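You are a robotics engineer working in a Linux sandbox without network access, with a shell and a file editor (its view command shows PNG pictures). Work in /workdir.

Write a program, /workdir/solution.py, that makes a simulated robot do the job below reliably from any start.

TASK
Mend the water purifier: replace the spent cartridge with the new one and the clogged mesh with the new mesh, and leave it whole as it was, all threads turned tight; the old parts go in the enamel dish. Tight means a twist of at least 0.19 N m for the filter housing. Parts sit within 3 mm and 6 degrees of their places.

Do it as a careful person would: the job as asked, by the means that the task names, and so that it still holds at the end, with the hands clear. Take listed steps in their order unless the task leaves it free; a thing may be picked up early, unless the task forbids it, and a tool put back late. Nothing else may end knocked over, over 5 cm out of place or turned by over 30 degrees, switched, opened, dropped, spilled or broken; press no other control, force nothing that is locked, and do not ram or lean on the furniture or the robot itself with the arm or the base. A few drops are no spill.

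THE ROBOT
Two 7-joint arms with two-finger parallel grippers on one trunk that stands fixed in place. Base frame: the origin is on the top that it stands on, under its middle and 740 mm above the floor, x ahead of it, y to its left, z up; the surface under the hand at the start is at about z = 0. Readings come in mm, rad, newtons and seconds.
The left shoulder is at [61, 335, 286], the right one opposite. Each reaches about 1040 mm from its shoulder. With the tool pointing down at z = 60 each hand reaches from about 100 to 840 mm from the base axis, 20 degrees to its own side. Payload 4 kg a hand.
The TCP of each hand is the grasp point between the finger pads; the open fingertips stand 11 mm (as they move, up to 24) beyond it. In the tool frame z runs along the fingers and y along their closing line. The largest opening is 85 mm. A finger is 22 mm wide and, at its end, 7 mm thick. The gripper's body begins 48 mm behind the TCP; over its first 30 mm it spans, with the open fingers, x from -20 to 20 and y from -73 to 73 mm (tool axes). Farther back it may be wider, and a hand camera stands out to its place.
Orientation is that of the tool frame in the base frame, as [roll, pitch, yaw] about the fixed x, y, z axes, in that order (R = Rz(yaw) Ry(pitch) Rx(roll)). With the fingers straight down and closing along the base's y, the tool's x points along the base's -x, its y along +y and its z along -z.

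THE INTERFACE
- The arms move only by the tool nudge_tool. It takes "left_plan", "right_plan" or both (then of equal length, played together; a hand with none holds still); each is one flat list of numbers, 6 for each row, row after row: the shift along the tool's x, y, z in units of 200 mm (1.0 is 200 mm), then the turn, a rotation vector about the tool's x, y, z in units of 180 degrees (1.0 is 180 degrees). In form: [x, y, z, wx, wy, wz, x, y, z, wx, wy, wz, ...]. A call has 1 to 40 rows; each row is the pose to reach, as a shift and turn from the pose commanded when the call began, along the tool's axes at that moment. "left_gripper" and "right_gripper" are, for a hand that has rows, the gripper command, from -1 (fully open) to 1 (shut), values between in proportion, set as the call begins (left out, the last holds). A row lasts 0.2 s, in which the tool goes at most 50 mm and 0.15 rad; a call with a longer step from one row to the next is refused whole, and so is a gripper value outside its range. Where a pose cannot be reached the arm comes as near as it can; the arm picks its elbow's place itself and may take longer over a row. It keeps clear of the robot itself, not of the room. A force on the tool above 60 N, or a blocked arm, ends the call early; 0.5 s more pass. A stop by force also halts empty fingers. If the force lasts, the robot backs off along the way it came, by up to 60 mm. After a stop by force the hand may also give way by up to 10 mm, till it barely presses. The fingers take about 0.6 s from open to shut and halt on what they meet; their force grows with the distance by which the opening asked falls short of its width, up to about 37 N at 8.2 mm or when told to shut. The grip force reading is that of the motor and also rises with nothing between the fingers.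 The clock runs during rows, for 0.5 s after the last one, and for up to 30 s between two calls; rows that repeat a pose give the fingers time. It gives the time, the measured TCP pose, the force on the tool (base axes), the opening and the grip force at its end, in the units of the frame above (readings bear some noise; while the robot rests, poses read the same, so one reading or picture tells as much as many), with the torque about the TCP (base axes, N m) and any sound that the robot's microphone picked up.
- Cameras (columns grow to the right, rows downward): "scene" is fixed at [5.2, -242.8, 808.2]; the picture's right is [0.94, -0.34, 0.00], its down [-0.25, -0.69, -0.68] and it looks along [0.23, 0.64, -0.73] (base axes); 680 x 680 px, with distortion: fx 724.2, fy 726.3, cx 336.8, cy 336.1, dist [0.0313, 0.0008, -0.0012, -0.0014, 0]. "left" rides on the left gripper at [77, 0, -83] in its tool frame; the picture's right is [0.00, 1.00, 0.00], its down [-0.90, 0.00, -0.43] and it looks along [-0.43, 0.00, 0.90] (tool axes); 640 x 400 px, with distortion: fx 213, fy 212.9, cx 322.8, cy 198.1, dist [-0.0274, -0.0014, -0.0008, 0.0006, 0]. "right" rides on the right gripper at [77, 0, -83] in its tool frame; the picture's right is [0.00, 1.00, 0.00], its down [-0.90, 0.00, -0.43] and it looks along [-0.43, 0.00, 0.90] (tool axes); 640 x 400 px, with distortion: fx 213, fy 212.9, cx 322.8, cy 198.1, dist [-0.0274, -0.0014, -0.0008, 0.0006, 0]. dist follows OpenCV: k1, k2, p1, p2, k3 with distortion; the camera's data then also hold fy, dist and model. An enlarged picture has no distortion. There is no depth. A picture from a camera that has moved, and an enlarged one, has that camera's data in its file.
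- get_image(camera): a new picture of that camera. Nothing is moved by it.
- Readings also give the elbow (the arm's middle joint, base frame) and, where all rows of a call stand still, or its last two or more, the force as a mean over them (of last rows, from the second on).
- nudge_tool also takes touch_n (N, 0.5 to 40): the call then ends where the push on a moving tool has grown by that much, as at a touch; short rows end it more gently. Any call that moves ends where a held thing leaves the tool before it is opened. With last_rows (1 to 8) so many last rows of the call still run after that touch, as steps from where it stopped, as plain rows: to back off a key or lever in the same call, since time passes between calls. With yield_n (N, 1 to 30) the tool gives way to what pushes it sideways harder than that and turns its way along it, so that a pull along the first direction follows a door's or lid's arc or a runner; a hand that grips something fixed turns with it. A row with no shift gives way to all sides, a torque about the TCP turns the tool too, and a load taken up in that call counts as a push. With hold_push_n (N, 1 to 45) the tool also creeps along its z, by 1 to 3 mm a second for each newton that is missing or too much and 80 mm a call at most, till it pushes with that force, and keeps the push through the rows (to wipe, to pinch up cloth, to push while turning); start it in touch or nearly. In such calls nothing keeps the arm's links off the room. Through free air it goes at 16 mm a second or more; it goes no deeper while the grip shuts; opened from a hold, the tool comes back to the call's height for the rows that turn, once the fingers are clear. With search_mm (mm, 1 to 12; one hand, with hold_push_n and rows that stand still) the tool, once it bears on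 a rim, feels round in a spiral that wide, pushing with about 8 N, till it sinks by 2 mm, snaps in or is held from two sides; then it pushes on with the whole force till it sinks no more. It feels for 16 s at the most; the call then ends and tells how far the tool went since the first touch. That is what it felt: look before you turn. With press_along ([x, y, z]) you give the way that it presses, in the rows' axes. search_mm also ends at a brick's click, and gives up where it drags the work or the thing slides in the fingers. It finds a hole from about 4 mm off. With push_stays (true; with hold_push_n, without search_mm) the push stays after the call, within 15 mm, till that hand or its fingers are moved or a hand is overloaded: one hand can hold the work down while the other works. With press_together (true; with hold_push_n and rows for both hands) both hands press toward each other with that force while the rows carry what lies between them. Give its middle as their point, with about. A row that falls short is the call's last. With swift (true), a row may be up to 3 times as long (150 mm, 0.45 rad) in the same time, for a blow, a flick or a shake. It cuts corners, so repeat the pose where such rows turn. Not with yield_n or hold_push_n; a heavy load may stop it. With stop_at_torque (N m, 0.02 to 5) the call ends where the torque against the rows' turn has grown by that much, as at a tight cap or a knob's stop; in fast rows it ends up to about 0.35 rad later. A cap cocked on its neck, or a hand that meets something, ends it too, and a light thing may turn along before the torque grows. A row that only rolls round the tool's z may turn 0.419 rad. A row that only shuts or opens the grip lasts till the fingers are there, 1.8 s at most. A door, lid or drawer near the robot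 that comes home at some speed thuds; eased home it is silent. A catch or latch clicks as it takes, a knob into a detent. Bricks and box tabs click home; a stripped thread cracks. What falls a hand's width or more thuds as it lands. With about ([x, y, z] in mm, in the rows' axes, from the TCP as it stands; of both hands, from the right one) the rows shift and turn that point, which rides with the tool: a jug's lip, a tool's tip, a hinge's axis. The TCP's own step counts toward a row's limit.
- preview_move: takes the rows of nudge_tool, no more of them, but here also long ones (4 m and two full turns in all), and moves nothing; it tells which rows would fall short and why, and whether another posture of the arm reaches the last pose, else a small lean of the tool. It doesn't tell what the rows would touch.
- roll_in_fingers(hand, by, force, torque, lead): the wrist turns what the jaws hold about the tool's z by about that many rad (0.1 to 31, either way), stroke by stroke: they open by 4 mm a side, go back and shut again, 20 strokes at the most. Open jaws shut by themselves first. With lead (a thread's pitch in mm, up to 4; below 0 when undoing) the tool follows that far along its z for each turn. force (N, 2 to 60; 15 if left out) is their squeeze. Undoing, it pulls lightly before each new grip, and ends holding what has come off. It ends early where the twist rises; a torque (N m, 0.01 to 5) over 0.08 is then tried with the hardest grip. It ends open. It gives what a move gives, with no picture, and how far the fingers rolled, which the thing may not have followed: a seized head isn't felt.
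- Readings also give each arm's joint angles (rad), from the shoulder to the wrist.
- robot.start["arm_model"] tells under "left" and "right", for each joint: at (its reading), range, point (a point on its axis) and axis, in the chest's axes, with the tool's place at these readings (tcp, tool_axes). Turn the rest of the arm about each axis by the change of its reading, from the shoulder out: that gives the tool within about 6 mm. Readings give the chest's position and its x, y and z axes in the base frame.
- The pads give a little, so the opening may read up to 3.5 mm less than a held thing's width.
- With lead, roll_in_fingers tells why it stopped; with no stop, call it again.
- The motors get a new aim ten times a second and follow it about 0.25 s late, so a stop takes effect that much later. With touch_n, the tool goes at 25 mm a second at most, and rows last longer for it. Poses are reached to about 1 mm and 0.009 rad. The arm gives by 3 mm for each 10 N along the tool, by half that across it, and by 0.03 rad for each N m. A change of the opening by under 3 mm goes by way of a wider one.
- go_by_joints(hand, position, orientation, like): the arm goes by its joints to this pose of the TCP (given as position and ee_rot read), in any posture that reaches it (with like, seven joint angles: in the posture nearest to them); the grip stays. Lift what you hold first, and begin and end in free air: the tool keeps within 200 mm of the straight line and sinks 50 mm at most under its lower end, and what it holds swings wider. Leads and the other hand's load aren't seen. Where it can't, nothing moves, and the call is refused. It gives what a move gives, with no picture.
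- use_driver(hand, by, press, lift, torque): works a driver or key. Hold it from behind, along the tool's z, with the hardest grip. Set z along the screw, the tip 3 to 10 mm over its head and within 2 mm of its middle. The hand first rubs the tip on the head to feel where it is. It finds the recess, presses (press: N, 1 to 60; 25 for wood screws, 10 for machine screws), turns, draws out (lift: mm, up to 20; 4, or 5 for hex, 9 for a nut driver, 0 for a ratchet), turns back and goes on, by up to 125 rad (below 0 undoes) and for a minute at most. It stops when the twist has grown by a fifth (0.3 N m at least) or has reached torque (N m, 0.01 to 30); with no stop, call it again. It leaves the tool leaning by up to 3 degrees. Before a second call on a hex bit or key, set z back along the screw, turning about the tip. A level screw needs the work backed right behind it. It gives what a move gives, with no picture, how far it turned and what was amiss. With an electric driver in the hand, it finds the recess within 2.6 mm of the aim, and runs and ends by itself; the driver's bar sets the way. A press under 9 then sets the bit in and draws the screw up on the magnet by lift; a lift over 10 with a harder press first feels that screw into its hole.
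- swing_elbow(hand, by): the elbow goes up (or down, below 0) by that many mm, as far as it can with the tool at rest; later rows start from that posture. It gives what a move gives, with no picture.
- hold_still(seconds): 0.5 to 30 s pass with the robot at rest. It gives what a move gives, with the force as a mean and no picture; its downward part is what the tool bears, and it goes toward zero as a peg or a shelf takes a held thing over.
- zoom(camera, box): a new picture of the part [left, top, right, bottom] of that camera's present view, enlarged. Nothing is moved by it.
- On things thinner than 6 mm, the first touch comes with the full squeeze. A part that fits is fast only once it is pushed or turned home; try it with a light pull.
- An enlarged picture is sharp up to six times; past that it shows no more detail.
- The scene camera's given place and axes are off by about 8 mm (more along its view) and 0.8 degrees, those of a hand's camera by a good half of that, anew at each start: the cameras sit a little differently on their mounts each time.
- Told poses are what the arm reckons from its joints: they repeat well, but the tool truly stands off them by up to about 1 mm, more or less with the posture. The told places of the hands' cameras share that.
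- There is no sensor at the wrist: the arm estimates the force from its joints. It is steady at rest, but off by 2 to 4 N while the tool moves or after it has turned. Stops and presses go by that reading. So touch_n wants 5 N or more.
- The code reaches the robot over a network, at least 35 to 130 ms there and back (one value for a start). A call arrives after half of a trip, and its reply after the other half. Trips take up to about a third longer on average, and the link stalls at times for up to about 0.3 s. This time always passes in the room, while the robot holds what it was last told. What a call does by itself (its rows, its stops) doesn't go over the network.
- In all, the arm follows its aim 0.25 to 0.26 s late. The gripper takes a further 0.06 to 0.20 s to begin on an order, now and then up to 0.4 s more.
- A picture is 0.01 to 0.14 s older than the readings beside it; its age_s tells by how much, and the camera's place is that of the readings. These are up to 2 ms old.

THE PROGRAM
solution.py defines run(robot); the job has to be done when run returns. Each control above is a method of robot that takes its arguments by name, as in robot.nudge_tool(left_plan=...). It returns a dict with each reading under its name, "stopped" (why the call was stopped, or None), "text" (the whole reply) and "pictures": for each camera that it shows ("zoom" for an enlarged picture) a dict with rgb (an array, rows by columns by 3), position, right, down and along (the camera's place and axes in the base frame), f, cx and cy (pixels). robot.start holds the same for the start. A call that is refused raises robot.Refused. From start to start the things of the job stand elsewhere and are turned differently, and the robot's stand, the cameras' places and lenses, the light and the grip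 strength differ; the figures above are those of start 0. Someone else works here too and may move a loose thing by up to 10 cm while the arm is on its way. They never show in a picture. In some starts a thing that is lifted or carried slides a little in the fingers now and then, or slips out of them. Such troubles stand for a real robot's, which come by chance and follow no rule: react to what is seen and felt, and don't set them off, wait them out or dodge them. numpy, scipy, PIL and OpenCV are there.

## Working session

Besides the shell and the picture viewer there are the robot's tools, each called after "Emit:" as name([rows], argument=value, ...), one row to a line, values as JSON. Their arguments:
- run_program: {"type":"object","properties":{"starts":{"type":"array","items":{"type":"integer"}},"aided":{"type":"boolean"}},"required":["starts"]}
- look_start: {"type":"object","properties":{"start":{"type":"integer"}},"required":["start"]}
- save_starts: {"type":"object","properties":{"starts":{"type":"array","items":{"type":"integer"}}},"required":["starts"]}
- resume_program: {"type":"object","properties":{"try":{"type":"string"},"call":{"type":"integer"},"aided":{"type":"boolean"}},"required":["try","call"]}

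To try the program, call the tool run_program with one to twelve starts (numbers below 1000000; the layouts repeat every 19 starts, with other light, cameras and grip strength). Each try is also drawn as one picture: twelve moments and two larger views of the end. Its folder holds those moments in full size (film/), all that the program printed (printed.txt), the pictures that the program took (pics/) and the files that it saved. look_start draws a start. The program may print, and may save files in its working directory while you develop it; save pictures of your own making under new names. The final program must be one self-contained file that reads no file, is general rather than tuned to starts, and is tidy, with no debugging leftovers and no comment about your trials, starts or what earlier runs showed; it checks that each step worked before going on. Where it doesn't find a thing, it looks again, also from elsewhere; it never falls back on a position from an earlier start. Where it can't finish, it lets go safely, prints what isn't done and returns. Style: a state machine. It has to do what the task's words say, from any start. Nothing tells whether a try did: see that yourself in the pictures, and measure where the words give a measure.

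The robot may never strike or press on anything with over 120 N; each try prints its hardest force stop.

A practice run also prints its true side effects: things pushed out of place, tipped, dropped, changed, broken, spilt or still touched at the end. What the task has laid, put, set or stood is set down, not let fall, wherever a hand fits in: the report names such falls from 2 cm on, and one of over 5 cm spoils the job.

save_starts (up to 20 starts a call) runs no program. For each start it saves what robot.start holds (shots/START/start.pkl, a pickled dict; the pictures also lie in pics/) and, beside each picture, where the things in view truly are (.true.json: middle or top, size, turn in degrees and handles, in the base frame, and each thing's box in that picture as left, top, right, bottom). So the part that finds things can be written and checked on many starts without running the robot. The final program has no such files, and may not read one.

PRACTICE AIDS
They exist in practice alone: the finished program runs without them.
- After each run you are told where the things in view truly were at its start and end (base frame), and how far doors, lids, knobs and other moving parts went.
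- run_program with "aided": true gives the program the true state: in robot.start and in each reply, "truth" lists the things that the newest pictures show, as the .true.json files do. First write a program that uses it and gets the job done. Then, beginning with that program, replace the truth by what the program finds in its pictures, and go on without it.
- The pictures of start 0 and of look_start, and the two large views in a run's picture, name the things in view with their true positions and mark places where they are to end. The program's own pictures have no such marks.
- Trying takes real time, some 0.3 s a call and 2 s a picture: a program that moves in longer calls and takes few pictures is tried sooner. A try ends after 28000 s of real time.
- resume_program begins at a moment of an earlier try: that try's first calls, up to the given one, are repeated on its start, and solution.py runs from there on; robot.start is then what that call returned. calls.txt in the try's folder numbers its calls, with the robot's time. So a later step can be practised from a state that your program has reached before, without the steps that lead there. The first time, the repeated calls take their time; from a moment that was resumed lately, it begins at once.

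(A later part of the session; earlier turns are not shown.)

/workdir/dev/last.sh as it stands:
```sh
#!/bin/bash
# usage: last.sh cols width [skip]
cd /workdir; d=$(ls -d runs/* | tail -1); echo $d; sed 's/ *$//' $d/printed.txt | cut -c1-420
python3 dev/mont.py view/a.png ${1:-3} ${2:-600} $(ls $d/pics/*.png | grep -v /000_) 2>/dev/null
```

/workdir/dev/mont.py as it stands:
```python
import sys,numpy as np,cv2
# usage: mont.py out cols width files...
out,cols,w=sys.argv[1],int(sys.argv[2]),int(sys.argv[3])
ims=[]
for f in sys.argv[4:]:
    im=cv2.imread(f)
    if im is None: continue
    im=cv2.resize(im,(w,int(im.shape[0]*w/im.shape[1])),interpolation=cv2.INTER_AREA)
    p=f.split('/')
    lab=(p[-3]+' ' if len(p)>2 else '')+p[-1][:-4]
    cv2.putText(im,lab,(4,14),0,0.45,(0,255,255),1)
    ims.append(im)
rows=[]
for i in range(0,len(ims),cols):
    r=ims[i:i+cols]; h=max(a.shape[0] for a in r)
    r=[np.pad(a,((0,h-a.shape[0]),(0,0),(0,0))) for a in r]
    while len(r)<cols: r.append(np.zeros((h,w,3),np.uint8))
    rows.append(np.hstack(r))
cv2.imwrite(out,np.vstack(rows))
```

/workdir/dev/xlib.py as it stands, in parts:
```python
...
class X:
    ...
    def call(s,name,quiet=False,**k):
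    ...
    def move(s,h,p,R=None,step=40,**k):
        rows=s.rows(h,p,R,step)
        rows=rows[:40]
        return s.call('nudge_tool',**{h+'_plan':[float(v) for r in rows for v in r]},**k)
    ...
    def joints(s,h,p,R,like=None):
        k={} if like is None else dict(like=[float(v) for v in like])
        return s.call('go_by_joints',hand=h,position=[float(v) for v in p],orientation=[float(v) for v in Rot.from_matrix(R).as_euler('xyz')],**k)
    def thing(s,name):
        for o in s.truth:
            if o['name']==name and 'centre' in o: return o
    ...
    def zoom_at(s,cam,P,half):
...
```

```bash
/workdir/dev/last.sh
```

```text
runs/006_start8
18.7 dz 0 da 0 [217.4, 75.6, 128.2] -1.052 F [-0.28, 3.94, 2.8] Tz -0.29 w 60.5 q7 -0.11 foot [222.0, 56.0, 56.0] -80.0 0 H 92.0 -80.0 None []
19.9 dz 2 da 0 [217.4, 75.6, 128.2] -1.052 F [-0.81, 4.83, 8.16] Tz -0.26 w 60.5 q7 -0.11 foot [222.0, 56.0, 56.0] -80.0 0 H 92.0 -80.0 None []
21.1 dz -1.5 da 0 [217.4, 75.6, 128.2] -1.052 F [-0.5, 4.27, 5.52] Tz -0.27 w 60.5 q7 -0.11 foot [222.0, 56.0, 56.0] -80.0 0 H 92.0 -80.0 None []
22.4 dz -1.5 da 0 [217.4, 75.6, 128.2] -1.052 F [-0.28, 3.57, 3.01] Tz -0.28 w 60.5 q7 -0.11 foot [222.0, 56.0, 56.0] -80.0 0 H 92.0 -80.0 None []
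23.6 dz -1.5 da 0 [217.4, 75.6, 128.2] -1.052 F [0.16, 2.41, -3.28] Tz -0.27 w 60.5 q7 -0.11 foot [222.0, 56.0, 56.0] -80.0 0 H 92.0 -80.0 None []
24.8 dz -1.5 da 0 [217.2, 75.9, 128.4] -1.052 F [-0.24, 3.38, -6.18] Tz -0.3 w 60.5 q7 -0.112 foot [222.0, 57.0, 56.0] -80.0 0 H 92.0 -80.0 None []
26.0 dz -1.5 da 0 [216.7, 75.2, 130.2] -1.052 F [-0.17, 2.75, -8.07] Tz -0.25 w 60.5 q7 -0.113 foot [222.0, 57.0, 57.0] -80.0 1 H 94.0 -80.0 None []
27.2 dz -1.5 da 0 [217.0, 75.7, 132.1] -1.052 F [-0.39, 3.2, -8.59] Tz -0.31 w 60.5 q7 -0.11 foot [222.0, 57.0, 59.0] -80.0 1 H 96.0 -80.0 None []
28.5 dz -1.5 da 0 [216.6, 76.0, 132.9] -1.052 F [0.21, 2.5, -9.16] Tz -0.21 w 60.5 q7 -0.11 foot [222.0, 58.0, 60.0] -80.0 1 H 97.0 -80.0 None []
29.7 dz -1.5 da 0 [216.7, 76.4, 134.6] -1.052 F [-0.33, 2.31, -9.09] Tz -0.34 w 60.5 q7 -0.106 foot [221.0, 58.0, 62.0] -80.0 1 H 99.0 -80.0 None []
30.9 dz 1.5 da 0 [217.4, 75.8, 133.3] -1.052 F [-0.92, 2.89, -8.86] Tz -0.19 w 60.5 q7 -0.106 foot [222.0, 58.0, 61.0] -80.0 1 H 97.0 -80.0 None []
32.1 dz 1.5 da 0 [217.1, 75.8, 131.5] -1.052 F [-0.71, 2.82, -8.04] Tz -0.12 w 60.5 q7 -0.11 foot [222.0, 58.0, 59.0] -80.0 1 H 95.0 -80.0 None []
33.4 dz 1.5 da 0 [217.1, 76.0, 130.5] -1.052 F [-0.62, 3.05, -7.82] Tz -0.01 w 60.5 q7 -0.112 foot [222.0, 58.0, 58.0] -80.0 1 H 94.0 -80.0 None []
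34.6 dz 1.5 da 0 [216.4, 76.0, 130.2] -1.051 F [-0.65, 4.49, -4.83] Tz -0.02 w 60.5 q7 -0.12 foot [221.0, 58.0, 57.0] -79.0 1 H 94.0 -79.0 None []
35.8 dz 1.5 da 0 [216.5, 76.5, 129.8] -1.052 F [-3.12, 6.32, 0.34] Tz -0.01 w 60.5 q7 -0.115 foot [221.0, 58.0, 57.0] -80.0 1 H 94.0 -80.0 None []
37.0 dz 1.5 da 0 [216.4, 77.5, 129.1] -1.052 F [-3.56, 6.68, 1.87] Tz -0.02 w 60.5 q7 -0.112 foot [221.0, 59.0, 57.0] -80.0 1 H 93.0 -80.0 None []
38.2 dz 1.5 da 0 [216.0, 78.1, 128.5] -1.052 F [-1.91, 8.58, 4.71] Tz -0.04 w 60.5 q7 -0.108 foot [221.0, 59.0, 56.0] -80.0 0 H 92.0 -80.0 None []
39.5 dz 1.5 da 0 [215.9, 78.5, 128.2] -1.052 F [-2.53, 8.82, 6.06] Tz -0.09 w 60.5 q7 -0.106 foot [221.0, 59.0, 56.0] -80.0 0 H 92.0 -80.0 None []
40.7 dz 0 da 0.02 [216.5, 78.3, 128.2] -1.061 F [-1.93, 8.39, 6.19] Tz 0.08 w 60.5 q7 -0.098 foot [222.0, 59.0, 56.0] -80.0 0 H 92.0 -80.0 None []
41.9 dz 0 da 0.02 [218.5, 77.3, 128.2] -1.08 F [0.96, 10.06, 4.64] Tz -0.07 w 60.5 q7 -0.08 foot [223.0, 58.0, 56.0] -81.0 0 H 92.0 -81.0 None []
43.1 dz 0 da 0.02 [219.2, 76.6, 128.2] -1.092 F [1.89, 7.64, 4.21] Tz 0.26 w 60.5 q7 -0.068 foot [223.0, 57.0, 56.0] -82.0 0 H 92.0 -82.0 None []
44.3 dz 0 da 0.02 [219.2, 75.8, 128.3] -1.114 F [2.32, 6.71, 4.62] Tz 0.19 w 60.5 q7 -0.052 foot [223.0, 56.0, 56.0] -83.0 0 H 92.0 -83.0 None []
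45.5 dz 0 da 0.02 [219.3, 75.1, 128.1] -1.133 F [2.82, 5.59, 3.82] Tz 0.28 w 60.5 q7 -0.038 foot [223.0, 55.0, 56.0] -84.0 0 H 92.0 -84.0 None []
46.7 dz 0 da 0.02 [218.9, 74.3, 128.0] -1.152 F [1.58, 3.81, 4.26] Tz 0.35 w 60.5 q7 -0.021 foot [222.0, 55.0, 56.0] -85.0 0 H 92.0 -85.0 None []
48.0 dz 0 da 0.02 [218.7, 74.0, 128.0] -1.17 F [2.31, 4.05, 5.02] Tz 0.33 w 60.5 q7 -0.007 foot [222.0, 54.0, 56.0] -86.0 0 H 92.0 -86.0 None []
49.2 dz 0 da 0.02 [218.6, 74.2, 128.0] -1.187 F [-0.06, 2.87, 5.74] Tz 0.51 w 60.5 q7 0.01 foot [222.0, 54.0, 56.0] -86.0 0 H 92.0 -86.0 None []
50.4 dz 0 da -0.02 [218.6, 74.2, 128.0] -1.187 F [0.54, 2.77, 5.49] Tz 0.15 w 60.5 q7 0.009 foot [222.0, 54.0, 56.0] -86.0 0 H 92.0 -86.0 None []
51.6 dz 0 da -0.02 [218.6, 74.1, 128.0] -1.182 F [1.3, 3.48, 5.55] Tz -0.47 w 60.5 q7 0.003 foot [222.0, 54.0, 56.0] -86.0 0 H 92.0 -86.0 None []
52.9 dz 0 da -0.02 [218.6, 74.1, 128.0] -1.164 F [2.46, 4.12, 5.39] Tz -0.46 w 60.5 q7 -0.012 foot [222.0, 54.0, 56.0] -86.0 0 H 92.0 -85.0 None []
54.1 dz 0 da -0.02 [218.5, 74.1, 128.0] -1.14 F [2.27, 4.0, 5.5] Tz -0.46 w 60.5 q7 -0.033 foot [222.0, 54.0, 56.0] -86.0 0 H 92.0 -84.0 None []
55.3 dz 0 da -0.02 [218.5, 74.1, 128.1] -1.128 F [2.09, 4.4, 5.71] Tz -0.4 w 60.5 q7 -0.045 foot [222.0, 54.0, 56.0] -86.0 0 H 92.0 -83.0 None []
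56.5 dz 0 da -0.02 [218.5, 74.1, 128.1] -1.105 F [0.78, 3.37, 4.89] Tz -0.42 w 60.5 q7 -0.065 foot [222.0, 54.0, 56.0] -86.0 0 H 92.0 -81.0 None []
57.7 dz 0 da -0.02 [218.5, 74.1, 128.1] -1.084 F [1.17, 3.64, 5.5] Tz -0.51 w 60.5 q7 -0.084 foot [222.0, 54.0, 56.0] -86.0 0 H 92.0 -80.0 None []
58.9 dz 0 da -0.02 [218.5, 74.1, 128.1] -1.066 F [1.81, 4.3, 5.29] Tz -0.51 w 60.5 q7 -0.099 foot [222.0, 54.0, 56.0] -86.0 0 H 92.0 -79.0 None []
60.1 dz 0 da -0.02 [218.5, 74.1, 128.1] -1.04 F [2.12, 4.47, 5.18] Tz -0.42 w 60.5 q7 -0.122 foot [222.0, 54.0, 56.0] -86.0 0 H 92.0 -78.0 None []
61.4 dz 0 da -0.02 [218.5, 74.1, 128.1] -1.025 F [1.61, 4.2, 6.44] Tz -0.4 w 60.5 q7 -0.136 foot [222.0, 54.0, 56.0] -86.0 0 H 92.0 -77.0 None []
62.6 dz 0 da -0.02 [218.5, 74.1, 128.1] -0.999 F [1.91, 4.29, 6.01] Tz -0.38 w 60.5 q7 -0.159 foot [222.0, 54.0, 56.0] -86.0 0 H 92.0 -75.0 None []
63.8 dz 0 da -0.02 [218.5, 74.1, 128.2] -0.982 F [2.42, 4.52, 5.42] Tz -0.37 w 60.5 q7 -0.173 foot [222.0, 54.0, 56.0] -86.0 0 H 92.0 -75.0 None []
65.0 dz 0 da -0.02 [218.5, 74.1, 128.2] -0.96 F [1.77, 3.98, 5.29] Tz -0.33 w 60.5 q7 -0.194 foot [222.0, 54.0, 56.0] -86.0 0 H 92.0 -73.0 None []
66.2 dz 0 da -0.02 [218.4, 74.1, 128.2] -0.941 F [2.14, 3.76, 5.32] Tz -0.34 w 60.5 q7 -0.209 foot [222.0, 54.0, 56.0] -86.0 0 H 92.0 -72.0 None []
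67.4 dz 0 da -0.02 [218.4, 74.1, 128.2] -0.916 F [1.58, 3.37, 6.14] Tz -0.37 w 60.5 q7 -0.232 foot [222.0, 54.0, 56.0] -86.0 0 H 92.0 -71.0 None []
68.7 dz 0 da -0.02 [218.4, 74.0, 128.2] -0.897 F [1.79, 4.46, 8.22] Tz -0.37 w 60.5 q7 -0.248 foot [222.0, 54.0, 56.0] -86.0 0 H 92.0 -70.0 None []
69.9 dz 0 da -0.02 [218.4, 74.0, 128.2] -0.88 F [2.11, 4.41, 8.03] Tz -0.34 w 60.5 q7 -0.265 foot [222.0, 54.0, 56.0] -86.0 0 H 92.0 -69.0 None []
71.1 dz 0 da -0.02 [218.4, 74.0, 128.2] -0.861 F [0.98, 4.21, 8.17] Tz -0.37 w 60.5 q7 -0.281 foot [222.0, 54.0, 56.0] -86.0 0 H 92.0 -68.0 None []
72.5 dz 0 da -0.02 [218.4, 74.0, 128.3] -0.841 F [1.14, 3.55, 8.78] Tz -0.34 w 60.5 q7 -0.298 foot [222.0, 54.0, 56.0] -86.0 0 H 92.0 -66.0 None []
73.7 dz 0 da -0.02 [218.4, 74.0, 128.3] -0.812 F [0.18, 3.61, 8.1] Tz -0.27 w 60.5 q7 -0.325 foot [222.0, 54.0, 56.0] -86.0 0 H 92.0 -65.0 None []
74.9 dz 0 da -0.02 [218.4, 74.0, 128.3] -0.799 F [-0.82, 3.46, 8.49] Tz -0.23 w 60.5 q7 -0.335 foot [222.0, 54.0, 56.0] -86.0 0 H 92.0 -64.0 None []
76.2 dz 0 da -0.02 [218.4, 74.0, 128.3] -0.777 F [0.78, 4.71, 8.27] Tz -0.21 w 60.5 q7 -0.354 foot [222.0, 54.0, 56.0] -86.0 0 H 92.0 -63.0 None []
77.4 dz 0 da -0.1 [218.4, 74.0, 128.4] -0.674 F [1.2, 4.68, 7.89] Tz -0.19 w 60.5 q7 -0.445 foot [222.0, 54.0, 56.0] -86.0 0 H 92.0 -57.0 None []
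78.6 dz 0 da -0.1 [218.4, 73.9, 128.5] -0.576 F [1.1, 3.64, 8.68] Tz -0.27 w 60.5 q7 -0.532 foot [222.0, 54.0, 56.0] -86.0 0 H 92.0 -51.0 None []
79.8 dz 0 da -0.1 [218.4, 73.9, 128.5] -0.473 F [0.52, 4.59, 8.01] Tz -0.16 w 60.5 q7 -0.625 foot [222.0, 54.0, 56.0] -86.0 0 H 92.0 -45.0 None []
81.1 dz 0 da -0.1 [218.7, 74.0, 128.7] -0.377 F [1.86, 4.78, 7.46] Tz -0.21 w 60.5 q7 -0.709 foot [222.0, 54.0, 56.0] -86.0 0 H 93.0 -40.0 None []
82.3 dz 0 da -0.1 [218.7, 74.0, 128.7] -0.272 F [0.51, 3.43, 8.54] Tz -0.19 w 60.5 q7 -0.803 foot [222.0, 54.0, 56.0] -86.0 0 H 93.0 -34.0 None []
83.6 dz 0 da 0.1 [218.7, 74.0, 128.7] -0.369 F [1.69, 3.85, 8.6] Tz -0.19 w 60.5 q7 -0.717 foot [222.0, 54.0, 56.0] -86.0 0 H 93.0 -39.0 None []
84.8 dz 0 da 0.1 [218.7, 74.0, 128.7] -0.463 F [1.4, 3.44, 7.87] Tz -0.13 w 60.5 q7 -0.634 foot [222.0, 54.0, 56.0] -86.0 0 H 92.0 -45.0 None []
86.0 dz 0 da 0.1 [218.7, 74.0, 128.6] -0.569 F [0.92, 3.87, 8.3] Tz -0.22 w 60.5 q7 -0.539 foot [222.0, 54.0, 56.0] -86.0 0 H 92.0 -51.0 None []
87.3 dz 0 da 0.1 [218.7, 74.0, 128.6] -0.666 F [1.28, 3.48, 8.23] Tz -0.1 w 60.5 q7 -0.452 foot [222.0, 54.0, 56.0] -86.0 0 H 92.0 -56.0 None []
88.5 dz 0 da 0.1 [218.7, 74.1, 128.5] -0.768 F [1.69, 3.18, 8.66] Tz -0.03 w 60.5 q7 -0.363 foot [222.0, 54.0, 56.0] -86.0 0 H 92.0 -62.0 None []
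89.7 dz 0 da 0.02 [218.8, 74.1, 128.5] -0.782 F [0.31, 2.67, 8.09] Tz -0.05 w 60.5 q7 -0.351 foot [222.0, 54.0, 56.0] -86.0 0 H 92.0 -63.0 None []
91.0 dz 0 da 0.02 [218.8, 74.1, 128.5] -0.808 F [0.92, 4.03, 8.65] Tz -0.03 w 60.5 q7 -0.328 foot [222.0, 54.0, 56.0] -86.0 0 H 92.0 -65.0 None []
92.2 dz 0 da 0.02 [218.8, 74.1, 128.5] -0.822 F [1.35, 3.62, 7.85] Tz -0.01 w 60.5 q7 -0.316 foot [222.0, 54.0, 56.0] -86.0 0 H 92.0 -65.0 None []
93.4 dz 0 da 0.02 [218.8, 74.1, 128.5] -0.845 F [1.63, 3.34, 8.1] Tz -0.03 w 60.5 q7 -0.297 foot [222.0, 54.0, 56.0] -86.0 0 H 92.0 -67.0 None []
94.6 dz 0 da 0.02 [218.8, 74.1, 128.5] -0.864 F [0.91, 4.18, 7.62] Tz 0.0 w 60.5 q7 -0.281 foot [222.0, 54.0, 56.0] -86.0 0 H 92.0 -68.0 None []
95.8 dz 0 da 0.02 [218.8, 74.1, 128.5] -0.886 F [1.01, 3.53, 8.27] Tz 0.02 w 60.5 q7 -0.26 foot [222.0, 54.0, 56.0] -86.0 0 H 92.0 -69.0 None []
97.0 dz 0 da 0.02 [218.8, 74.1, 128.5] -0.904 F [0.7, 3.66, 8.35] Tz 0.01 w 60.5 q7 -0.243 foot [222.0, 54.0, 56.0] -86.0 0 H 92.0 -70.0 None []
98.3 dz 0 da 0.02 [218.8, 74.1, 128.5] -0.922 F [1.09, 3.19, 8.7] Tz 0.03 w 60.5 q7 -0.229 foot [222.0, 54.0, 56.0] -86.0 0 H 92.0 -71.0 None []
99.5 dz 0 da 0.02 [218.8, 74.1, 128.5] -0.941 F [2.17, 3.57, 8.7] Tz 0.03 w 60.5 q7 -0.211 foot [222.0, 54.0, 56.0] -86.0 0 H 92.0 -72.0 None []
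100.7 dz 0 da 0.02 [218.8, 74.1, 128.5] -0.96 F [2.73, 4.51, 8.16] Tz 0.05 w 60.5 q7 -0.195 foot [222.0, 54.0, 56.0] -86.0 0 H 92.0 -73.0 None []
101.9 dz 0 da 0.02 [218.8, 74.1, 128.5] -0.977 F [1.29, 4.29, 8.65] Tz 0.11 w 60.5 q7 -0.178 foot [222.0, 54.0, 56.0] -86.0 0 H 92.0 -74.0 None []
103.1 dz 0 da 0.02 [218.8, 74.1, 128.4] -1.002 F [0.46, 3.14, 8.83] Tz 0.14 w 60.5 q7 -0.157 foot [222.0, 54.0, 56.0] -86.0 0 H 92.0 -76.0 None []
104.3 dz 0 da 0.02 [218.8, 74.1, 128.4] -1.02 F [-0.68, 2.63, 8.86] Tz 0.16 w 60.5 q7 -0.143 foot [222.0, 54.0, 56.0] -86.0 0 H 92.0 -77.0 None []
105.6 dz 0 da 0.02 [218.8, 74.1, 128.4] -1.04 F [0.05, 3.03, 8.45] Tz 0.18 w 60.5 q7 -0.124 foot [222.0, 54.0, 56.0] -86.0 0 H 92.0 -78.0 None []
106.8 dz 0 da 0.02 [218.8, 74.1, 128.4] -1.056 F [-0.23, 2.15, 9.22] Tz 0.12 w 60.5 q7 -0.11 foot [222.0, 54.0, 56.0] -86.0 0 H 92.0 -79.0 None []
108.0 dz 0 da 0.02 [218.8, 74.1, 128.4] -1.077 F [0.85, 2.4, 7.98] Tz 0.17 w 60.5 q7 -0.091 foot [222.0, 54.0, 56.0] -86.0 0 H 92.0 -80.0 None []
109.2 dz 0 da 0.02 [218.9, 74.0, 128.4] -1.098 F [0.53, 2.98, 8.39] Tz 0.15 w 60.5 q7 -0.072 foot [222.0, 54.0, 56.0] -86.0 0 H 92.0 -81.0 None []
110.4 dz 0 da 0.02 [218.8, 74.1, 128.4] -1.119 F [0.35, 3.25, 8.13] Tz 0.16 w 60.5 q7 -0.054 foot [222.0, 54.0, 56.0] -86.0 0 H 92.0 -82.0 None []
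111.7 dz 0 da 0.02 [218.9, 74.1, 128.4] -1.134 F [-0.15, 2.58, 8.65] Tz 0.1 w 60.5 q7 -0.04 foot [222.0, 54.0, 56.0] -86.0 0 H 92.0 -83.0 None []
112.9 dz 0 da 0.02 [218.9, 74.1, 128.4] -1.161 F [-0.74, 2.74, 9.0] Tz 0.13 w 60.5 q7 -0.017 foot [222.0, 54.0, 56.0] -86.0 0 H 92.0 -85.0 None []
114.1 dz 0 da 0.02 [218.9, 74.1, 128.3] -1.175 F [0.24, 2.44, 8.0] Tz 0.2 w 60.5 q7 -0.005 foot [222.0, 54.0, 56.0] -86.0 0 H 92.0 -85.0 None []
115.3 dz 0 da 0.02 [218.9, 74.1, 128.3] -1.19 F [-0.1, 2.39, 8.31] Tz 0.49 w 60.5 q7 0.009 foot [222.0, 54.0, 56.0] -86.0 0 H 92.0 -86.0 None []
116.5 dz 0 da 0.02 [218.7, 74.5, 128.3] -1.211 F [0.47, 1.55, 5.71] Tz 0.52 w 60.5 q7 0.026 foot [222.0, 54.0, 56.0] -86.0 0 H 92.0 -86.0 None []
117.7 dz 0 da 0.02 [218.6, 74.8, 128.4] -1.227 F [0.09, 2.12, 7.45] Tz 0.53 w 60.5 q7 0.037 foot [222.0, 54.0, 56.0] -86.0 0 H 92.0 -86.0 None []
118.9 dz 0 da 0.02 [218.2, 74.6, 128.4] -1.249 F [1.71, 1.56, 5.58] Tz 0.41 w 60.5 q7 0.056 foot [221.0, 54.0, 56.0] -87.0 0 H 92.0 -87.0 None []
```

```bash
cd /workdir; cat >> dev/xlib.py <<'E'

def axes(heading,lean=0.):
    return Rot.from_euler('ZY',[heading,lean]).as_matrix()@np.diag([1.,-1,-1])
class Y(X):
    h='right'
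    watch=()
    def log(s,tag,r):
        h=s.h
        t=' '.join(f"{n[:7]}{[int(v) for v in o['centre']]}y{o['yaw']:.0f}t{o['tilt']}" for n in s.watch for o in [s.thing(n)] if o)
        ex={a:b for a,b in r.items() if not(a.startswith(('left_','right_','chest','stopped ')) or a in('text','pictures','truth','t') or 'joints allow' in a) and b is not None}
        print(tag,r['t'],r[h+'_position'],r[h+'_ee_rot'],'F',r.get(h+'_mean force',r[h+'_wrist_force']),'Tz',r[h+'_wrist_torque'][2],'w',r[h+'_grip_width'],'el',r[h+'_elbow'][2],t,str(ex)[:150] if ex else '')
    def step(s,dz=0,da=0,n=1,rest=2,dx=0,dy=0,**k):
        rows=[[dx*i/n/200,dy*i/n/200,dz*i/n/200,0,0,da*i/n/np.pi] for i in range(1,n+1)]
        rows+=[rows[-1]]*rest
        r=s.call('nudge_tool',quiet=True,**{s.h+'_plan':[float(v) for r in rows for v in r]},**k)
        s.log(f'step {dz:.1f} {da:.2f}',r); return r
    def go(s,p,heading=None,lean=0.,step=45,fine=0,**k):
        R=None if heading is None else axes(heading,lean)
        for i in range(1+fine):
            r=s.move(s.h,p,R if i==0 else None,step,quiet=True,**k)
        s.log('go',r); return r
    def jaws(s,w):
        g=float(np.clip(1-2*w/85,-1,1))
        r=s.call('nudge_tool',quiet=True,**{s.h+'_plan':[0.]*6,s.h+'_gripper':g}); s.log('jaws',r); return r
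    def pic(s,P=None,half=60,cam=None):
        import pickle,os
        cam=cam or s.h
        r=s.call('get_image',quiet=True,camera=cam) if P is None else s.zoom_at(cam,P,half)
        n=len([f for f in os.listdir('.') if f.endswith('.pkl')])
        pickle.dump(dict(pic=list(r['pictures'].values())[0],cam=cam,truth=r.get('truth'),read={k:v for k,v in s.last.items() if k!='pictures'}),open(f'p{n:03d}.pkl','wb'))
E
cat > solution.py <<'E'
import sys; sys.path.insert(0,'/workdir/dev')
from xlib import *
def run(robot):
    x=Y(robot); x.scene=robot.start['pictures']['scene']
    H=np.array(x.thing('filter housing')['centre']); H[2]=0
    M=np.array(x.thing('mesh')['centre']); C=np.array(x.thing('cartridge')['centre'])
    x.joints('left',[160,610,400],axes(2.6),like=[-1.2,0,0,1.6,0,1.5,-1.4])
    x.go([300,-100,330],0.8); x.pic()
    for hd,dx,dy,z in [(0.6,0,0,250),(0.6,0,0,150),(2.2,0,0,150),(-1.0,0,0,150),(0.6,30,60,180)]:
        x.go([C[0]+dx,C[1]+dy,z],hd); x.pic(C+[0,0,15],50)
    x.go([H[0],H[1],330],1.2); x.pic()
    x.go(H+[0,0,190],-0.4,fine=1); x.pic(H+[0,0,110],70)
    x.go(H+[0,0,130],-0.4,fine=1); x.pic(H+[0,0,110],70)
    x.pic(H+[0,0,90],100,'scene')
    x.watch=('purifier foot','filter housing')
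    for i in range(6):
        x.jaws(0)
        if i==0: x.step(2,0); x.step(0,-.6,4); x.step(0,-2.4,8)
        else: x.step(0,-3.0,10)
        if i==5: break
        x.jaws(76)
        x.step(0,3.0,8,rest=0)
        x.go(H+[0,0,130+1.43*(i+1)],-0.4)
    for i in range(4): x.step(0,-.3,2)
    x.step(-2); x.step(-2); x.step(-2); x.step(-2); x.step(-2)
    print(' '*3000)
E
```

```text
(no output)
```

Emit:
run_program(starts=[8], aided=true)

```text
start 8: the program ran to its end; ended at 98 s after 60 calls; force stops 0; side effects: none; picture: runs/007_start8/film.png
truly, at the start (base frame, mm): purifier foot middle [222.0, 56.0, 56.0], turned -80.0 degrees; cartridge middle [276.0, -168.0, 55.0], turned 52.0 degrees; mesh middle [148.0, -118.0, 40.0], turned -74.0 degrees; filter housing middle [217.0, 76.0, 92.0], turned -80.0 degrees; enamel dish top [286.0, 292.0, 4.0], turned -88.0 degrees; water purifier leaflet middle [515.0, 64.0, 133.0], turned -95.0 degrees; blue tray middle [306.0, -152.0, 6.0], turned -89.0 degrees; enamel dish middle [286.0, 292.0, 15.0], turned -88.0 degrees
truly, at the end (base frame, mm): purifier foot middle [228.0, -19.0, 56.0], turned -63.0 degrees; cartridge middle [283.0, -212.0, 55.0], turned 55.0 degrees; mesh middle [148.0, -118.0, 40.0], turned -74.0 degrees; filter housing middle [218.0, -2.0, 92.0], turned -62.0 degrees; enamel dish top [286.0, 292.0, 4.0], turned -88.0 degrees; enamel dish middle [286.0, 292.0, 15.0], turned -88.0 degrees; water purifier leaflet middle [515.0, 64.0, 133.0], turned -95.0 degrees; blue tray middle [313.0, -191.0, 6.0], turned -86.0 degrees
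```

```bash
/workdir/dev/last.sh 4 480
```

```text
runs/007_start8
go_by_joints left 4.8 [160.1, 610.2, 399.7] [3.14, 0.002, 2.601] F [0.0, 0.9, 1.2] T [-0.08, 0.09, 0.03] w 85.3 0.0 q [-1.15, -0.044, 0.079, 1.606, 0.002, 1.578, -1.372] {}
go 9.2 [299.8, -99.3, 329.6] [-3.138, 0.0, 0.801] F [0.3, 0.3, 0.9] Tz -0.01 w 85.3 el 706.1
go 10.6 [276.1, -169.3, 250.1] [-3.14, -0.002, 0.6] F [0.3, 0.7, 1.4] Tz -0.27 w 85.3 el 706.0
go 11.9 [276.0, -168.2, 150.4] [-3.141, 0.002, 0.602] F [-1.1, -1.1, 3.7] Tz -0.22 w 85.3 el 701.2
go 15.2 [276.1, -167.8, 149.9] [3.14, 0.005, 2.2] F [-1.2, -1.7, 0.0] Tz -0.07 w 85.3 el 700.9
go 20.9 [276.1, -167.3, 150.2] [3.142, 0.004, -1.004] F [-1.0, -0.2, -3.2] Tz 0.37 w 85.3 el 381.2
go 22.2 [277.8, -161.8, 152.4] [-3.138, 0.0, -0.845] F [-1.5, -0.9, -2.9] Tz 0.35 w 85.3 el 311.8  {'right hand out of reach, approached as far as the arm can': 'row 2 (row 2: joint 6, 7 at its end (1 is at the shoulder); short by 5.0 mm and 0.087 r
go 23.1 [277.2, -160.7, 153.5] [-3.138, -0.002, -0.836] F [-1.0, -0.4, -3.4] Tz 0.19 w 85.3 el 314.1  {'right hand out of reach, approached as far as the arm can': 'row 1 (row 1: joint 6, 7 at its end (1 is at the shoulder); short by 18.0 mm and 0.122
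go 25.4 [228.2, 23.9, 182.6] [-3.142, -0.005, -0.787] F [-0.3, -2.3, -2.8] Tz 0.4 w 85.3 el 342.9  {'right hand out of reach, approached as far as the arm can': 'row 4 (row 4: joint 6, 7 at its end (1 is at the shoulder); short by 11.0 mm and 0.0 ra
go 27.5 [221.6, 49.1, 155.8] [-3.126, -0.005, -0.791] F [-0.2, 0.1, -1.2] Tz 0.26 w 85.3 el 317.0  {'right hand out of reach, approached as far as the arm can': 'row 2 (row 2: joint 6, 7 at its end (1 is at the shoulder); short by 37.0 mm and 0.0 ra
jaws 29.4 [223.5, 54.1, 166.3] [-3.096, 0.008, -0.805] F [5.11, 9.81, 11.74] Tz 0.09 w 51.5 el 326.1 purifie[218, 55, 59]y-80t4 filter [210, 74, 95]y-80t4
step 2.0 0.00 30.6 [223.8, 54.0, 166.2] [-3.1, 0.009, -0.805] F [7.58, 10.85, 19.84] Tz 0.05 w 51.5 el 325.1 purifie[218, 55, 59]y-80t4 filter [210, 74, 95]y-80t4
step 0.0 -0.60 31.5 [223.4, 53.8, 166.3] [-3.096, 0.01, -0.801] F [7.9, 11.8, 20.4] Tz 0.12 w 51.5 el 325.9 purifie[218, 55, 59]y-80t4 filter [210, 74, 95]y-80t4 {'right hand out of reach, approached as far as the arm can': 'row 1 (row 1: joint 6, 7 at its end (1 is at the shoulder); short by 1.0 mm and 0.14 ra
step 0.0 -2.40 32.3 [223.3, 53.6, 166.6] [-3.096, 0.01, -0.801] F [8.0, 12.1, 20.2] Tz 0.15 w 51.5 el 325.9 purifie[218, 55, 59]y-80t4 filter [210, 74, 95]y-80t4 {'right hand out of reach, approached as far as the arm can': 'row 1 (row 1: joint 6, 7 at its end (1 is at the shoulder); short by 1.0 mm and 0.297 r
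jaws 34.5 [223.7, 53.8, 166.5] [-3.1, 0.009, -0.801] F [-0.82, -1.16, -2.24] Tz 0.35 w 76.0 el 327.0 purifie[222, 56, 56]y-80t0 filter [217, 75, 92]y-80t0
step 0.0 3.00 37.3 [218.4, 50.8, 154.8] [3.121, 0.004, 2.503] F [-2.9, 5.0, 1.2] Tz 0.2 w 76.3 el 670.9 purifie[270, 54, 60]y-105t6 filter [277, 73, 96]y-105t6
go 42.5 [217.5, 73.3, 129.3] [3.136, 0.0, -0.407] F [-0.9, -0.6, 1.5] Tz -0.11 w 76.0 el 639.0 purifie[270, 53, 56]y-107t0 filter [275, 72, 92]y-107t0
jaws 44.1 [217.7, 73.2, 129.3] [3.136, 0.0, -0.403] F [-0.98, -0.89, 1.3] Tz -0.11 w 0.0 el 639.0 purifie[270, 53, 56]y-107t0 filter [275, 72, 92]y-107t0
step 0.0 -3.00 47.5 [217.8, 72.9, 129.6] [-3.136, 0.004, 2.595] F [-0.8, -1.03, 1.81] Tz 0.14 w 0.0 el 592.9 purifie[270, 53, 56]y-107t0 filter [275, 73, 92]y-107t0
jaws 48.9 [217.8, 72.9, 129.6] [-3.136, 0.004, 2.595] F [-0.94, -1.3, 1.43] Tz 0.13 w 76.3 el 592.9 purifie[270, 53, 56]y-107t0 filter [275, 73, 92]y-107t0
step 0.0 3.00 51.8 [218.1, 73.0, 129.4] [3.133, -0.003, -0.405] F [-0.9, -1.3, 1.7] Tz -0.1 w 76.3 el 581.0 purifie[249, -16, 56]y-77t0 filter [243, 4, 92]y-77t0
go 52.6 [216.5, 76.4, 133.6] [3.138, 0.005, -0.395] F [-1.0, -1.3, 1.7] Tz -0.14 w 76.3 el 583.0 purifie[249, -16, 56]y-77t0 filter [243, 4, 92]y-77t0
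jaws 54.1 [216.5, 76.3, 133.2] [3.138, 0.005, -0.395] F [-0.89, -1.3, 1.82] Tz -0.13 w 0.0 el 582.8 purifie[249, -16, 56]y-77t0 filter [243, 4, 92]y-77t0
step 0.0 -3.00 57.2 [216.9, 76.4, 132.8] [3.14, 0.002, 2.604] F [0.55, -0.52, -0.25] Tz -0.05 w 0.0 el 570.1 purifie[249, -16, 56]y-77t0 filter [243, 4, 92]y-77t0
jaws 58.7 [216.9, 76.4, 132.8] [3.14, 0.002, 2.604] F [0.93, -0.82, -0.5] Tz 0.01 w 76.7 el 570.1 purifie[249, -16, 56]y-77t0 filter [243, 4, 92]y-77t0
step 0.0 3.00 61.4 [216.3, 77.4, 134.4] [-3.135, 0.002, -0.401] F [-1.7, -0.8, 1.1] Tz -0.13 w 76.7 el 594.1 purifie[229, -19, 56]y-63t0 filter [218, -2, 92]y-62t0
go 62.2 [217.7, 75.4, 132.3] [3.135, -0.002, -0.399] F [-1.2, -0.3, 0.5] Tz -0.05 w 76.7 el 590.9 purifie[229, -19, 56]y-63t0 filter [218, -2, 92]y-62t0
jaws 63.6 [217.5, 75.3, 132.7] [3.135, -0.002, -0.399] F [-1.4, -0.24, 0.32] Tz -0.18 w 0.0 el 591.9 purifie[229, -19, 56]y-63t0 filter [218, -2, 92]y-62t0
step 0.0 -3.00 66.8 [217.5, 74.9, 133.5] [-3.133, 0.0, 2.604] F [-1.07, -0.63, 0.51] Tz 0.08 w 0.0 el 555.9 purifie[229, -19, 56]y-63t0 filter [218, -2, 92]y-62t0
jaws 68.2 [217.5, 74.9, 133.4] [-3.133, 0.0, 2.602] F [-1.02, 0.17, 0.23] Tz 0.01 w 76.3 el 555.9 purifie[229, -19, 56]y-63t0 filter [218, -2, 92]y-62t0
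step 0.0 3.00 71.0 [217.2, 74.8, 133.3] [3.14, 0.0, -0.403] F [-0.3, 1.0, 2.6] Tz -0.13 w 76.3 el 601.8 purifie[228, -19, 56]y-63t0 filter [218, -2, 92]y-62t0
go 71.8 [216.9, 76.3, 135.2] [3.138, -0.002, -0.398] F [0.1, 0.1, 2.4] Tz -0.11 w 76.3 el 602.2 purifie[228, -19, 56]y-63t0 filter [218, -2, 92]y-62t0
jaws 73.2 [216.9, 76.3, 135.1] [3.138, -0.002, -0.398] F [0.33, 0.23, 2.55] Tz -0.07 w 0.0 el 602.2 purifie[228, -19, 56]y-63t0 filter [218, -2, 92]y-62t0
step 0.0 -3.00 76.4 [217.3, 75.8, 135.5] [-3.137, 0.002, 2.606] F [-0.88, -0.68, -0.01] Tz 0.09 w 0.0 el 546.0 purifie[228, -19, 56]y-63t0 filter [218, -2, 92]y-62t0
jaws 77.8 [217.1, 75.6, 135.8] [-3.137, 0.002, 2.606] F [-0.85, -0.77, -0.69] Tz -0.02 w 76.7 el 546.1 purifie[228, -19, 56]y-63t0 filter [218, -2, 92]y-62t0
step 0.0 3.00 80.7 [216.8, 76.2, 135.1] [3.138, 0.002, -0.398] F [0.4, 1.1, 2.0] Tz -0.14 w 76.7 el 609.9 purifie[228, -19, 56]y-63t0 filter [218, -2, 92]y-62t0
go 81.5 [216.7, 76.1, 137.2] [3.136, 0.002, -0.396] F [0.5, 1.4, 0.8] Tz -0.29 w 76.7 el 611.0 purifie[228, -19, 56]y-63t0 filter [218, -2, 92]y-62t0
jaws 82.9 [217.0, 76.1, 138.1] [3.136, 0.002, -0.396] F [0.49, 1.24, 0.76] Tz -0.34 w 0.0 el 611.0 purifie[228, -19, 56]y-63t0 filter [218, -2, 92]y-62t0
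step 0.0 -3.00 86.3 [217.5, 75.2, 137.4] [-3.14, 0.002, 2.604] F [-0.65, -0.3, 0.37] Tz 0.01 w 0.0 el 609.1 purifie[228, -19, 56]y-63t0 filter [218, -2, 92]y-62t0
step 0.0 -0.30 87.7 [217.6, 75.4, 137.5] [-3.14, 0.0, 2.901] F [0.49, -0.39, -0.29] Tz -0.07 w 0.0 el 598.9 purifie[228, -19, 56]y-63t0 filter [218, -2, 92]y-62t0
step 0.0 -0.30 89.1 [217.6, 75.5, 137.8] [-3.141, 0.0, -3.082] F [-2.38, -0.28, -0.7] Tz 0.16 w 0.0 el 588.8 purifie[228, -19, 56]y-63t0 filter [218, -2, 92]y-62t0
step 0.0 -0.30 90.5 [217.7, 75.2, 137.6] [-3.141, 0.0, -2.782] F [-3.22, -0.99, -1.33] Tz 0.14 w 0.0 el 577.2 purifie[228, -19, 56]y-63t0 filter [218, -2, 92]y-62t0
step 0.0 -0.30 92.0 [217.5, 76.0, 137.2] [3.14, 0.0, -2.478] F [-1.99, -0.09, -1.19] Tz 0.23 w 0.0 el 562.1 purifie[228, -19, 56]y-63t0 filter [218, -2, 92]y-62t0
step -2.0 0.00 93.2 [217.5, 75.8, 139.5] [3.14, 0.0, -2.478] F [-1.51, 0.33, -1.82] Tz 0.17 w 0.0 el 563.0 purifie[228, -19, 56]y-63t0 filter [218, -2, 92]y-62t0
step -2.0 0.00 94.4 [217.5, 75.9, 141.6] [3.14, 0.0, -2.478] F [-1.93, -0.15, -1.59] Tz 0.03 w 0.0 el 564.2 purifie[228, -19, 56]y-63t0 filter [218, -2, 92]y-62t0
step -2.0 0.00 95.6 [217.5, 75.5, 143.4] [3.14, 0.0, -2.478] F [-2.15, 0.18, -1.75] Tz 0.02 w 0.0 el 565.0 purifie[228, -19, 56]y-63t0 filter [218, -2, 92]y-62t0
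step -2.0 0.00 96.9 [217.5, 75.7, 145.3] [3.14, 0.0, -2.478] F [-2.52, 0.04, -2.07] Tz 0.33 w 0.0 el 565.0 purifie[228, -19, 56]y-63t0 filter [218, -2, 92]y-62t0
step -2.0 0.00 98.1 [217.5, 75.7, 147.3] [3.14, 0.0, -2.478] F [-2.12, -0.16, -2.46] Tz 0.3 w 0.0 el 566.0 purifie[228, -19, 56]y-63t0 filter [218, -2, 92]y-62t0
```

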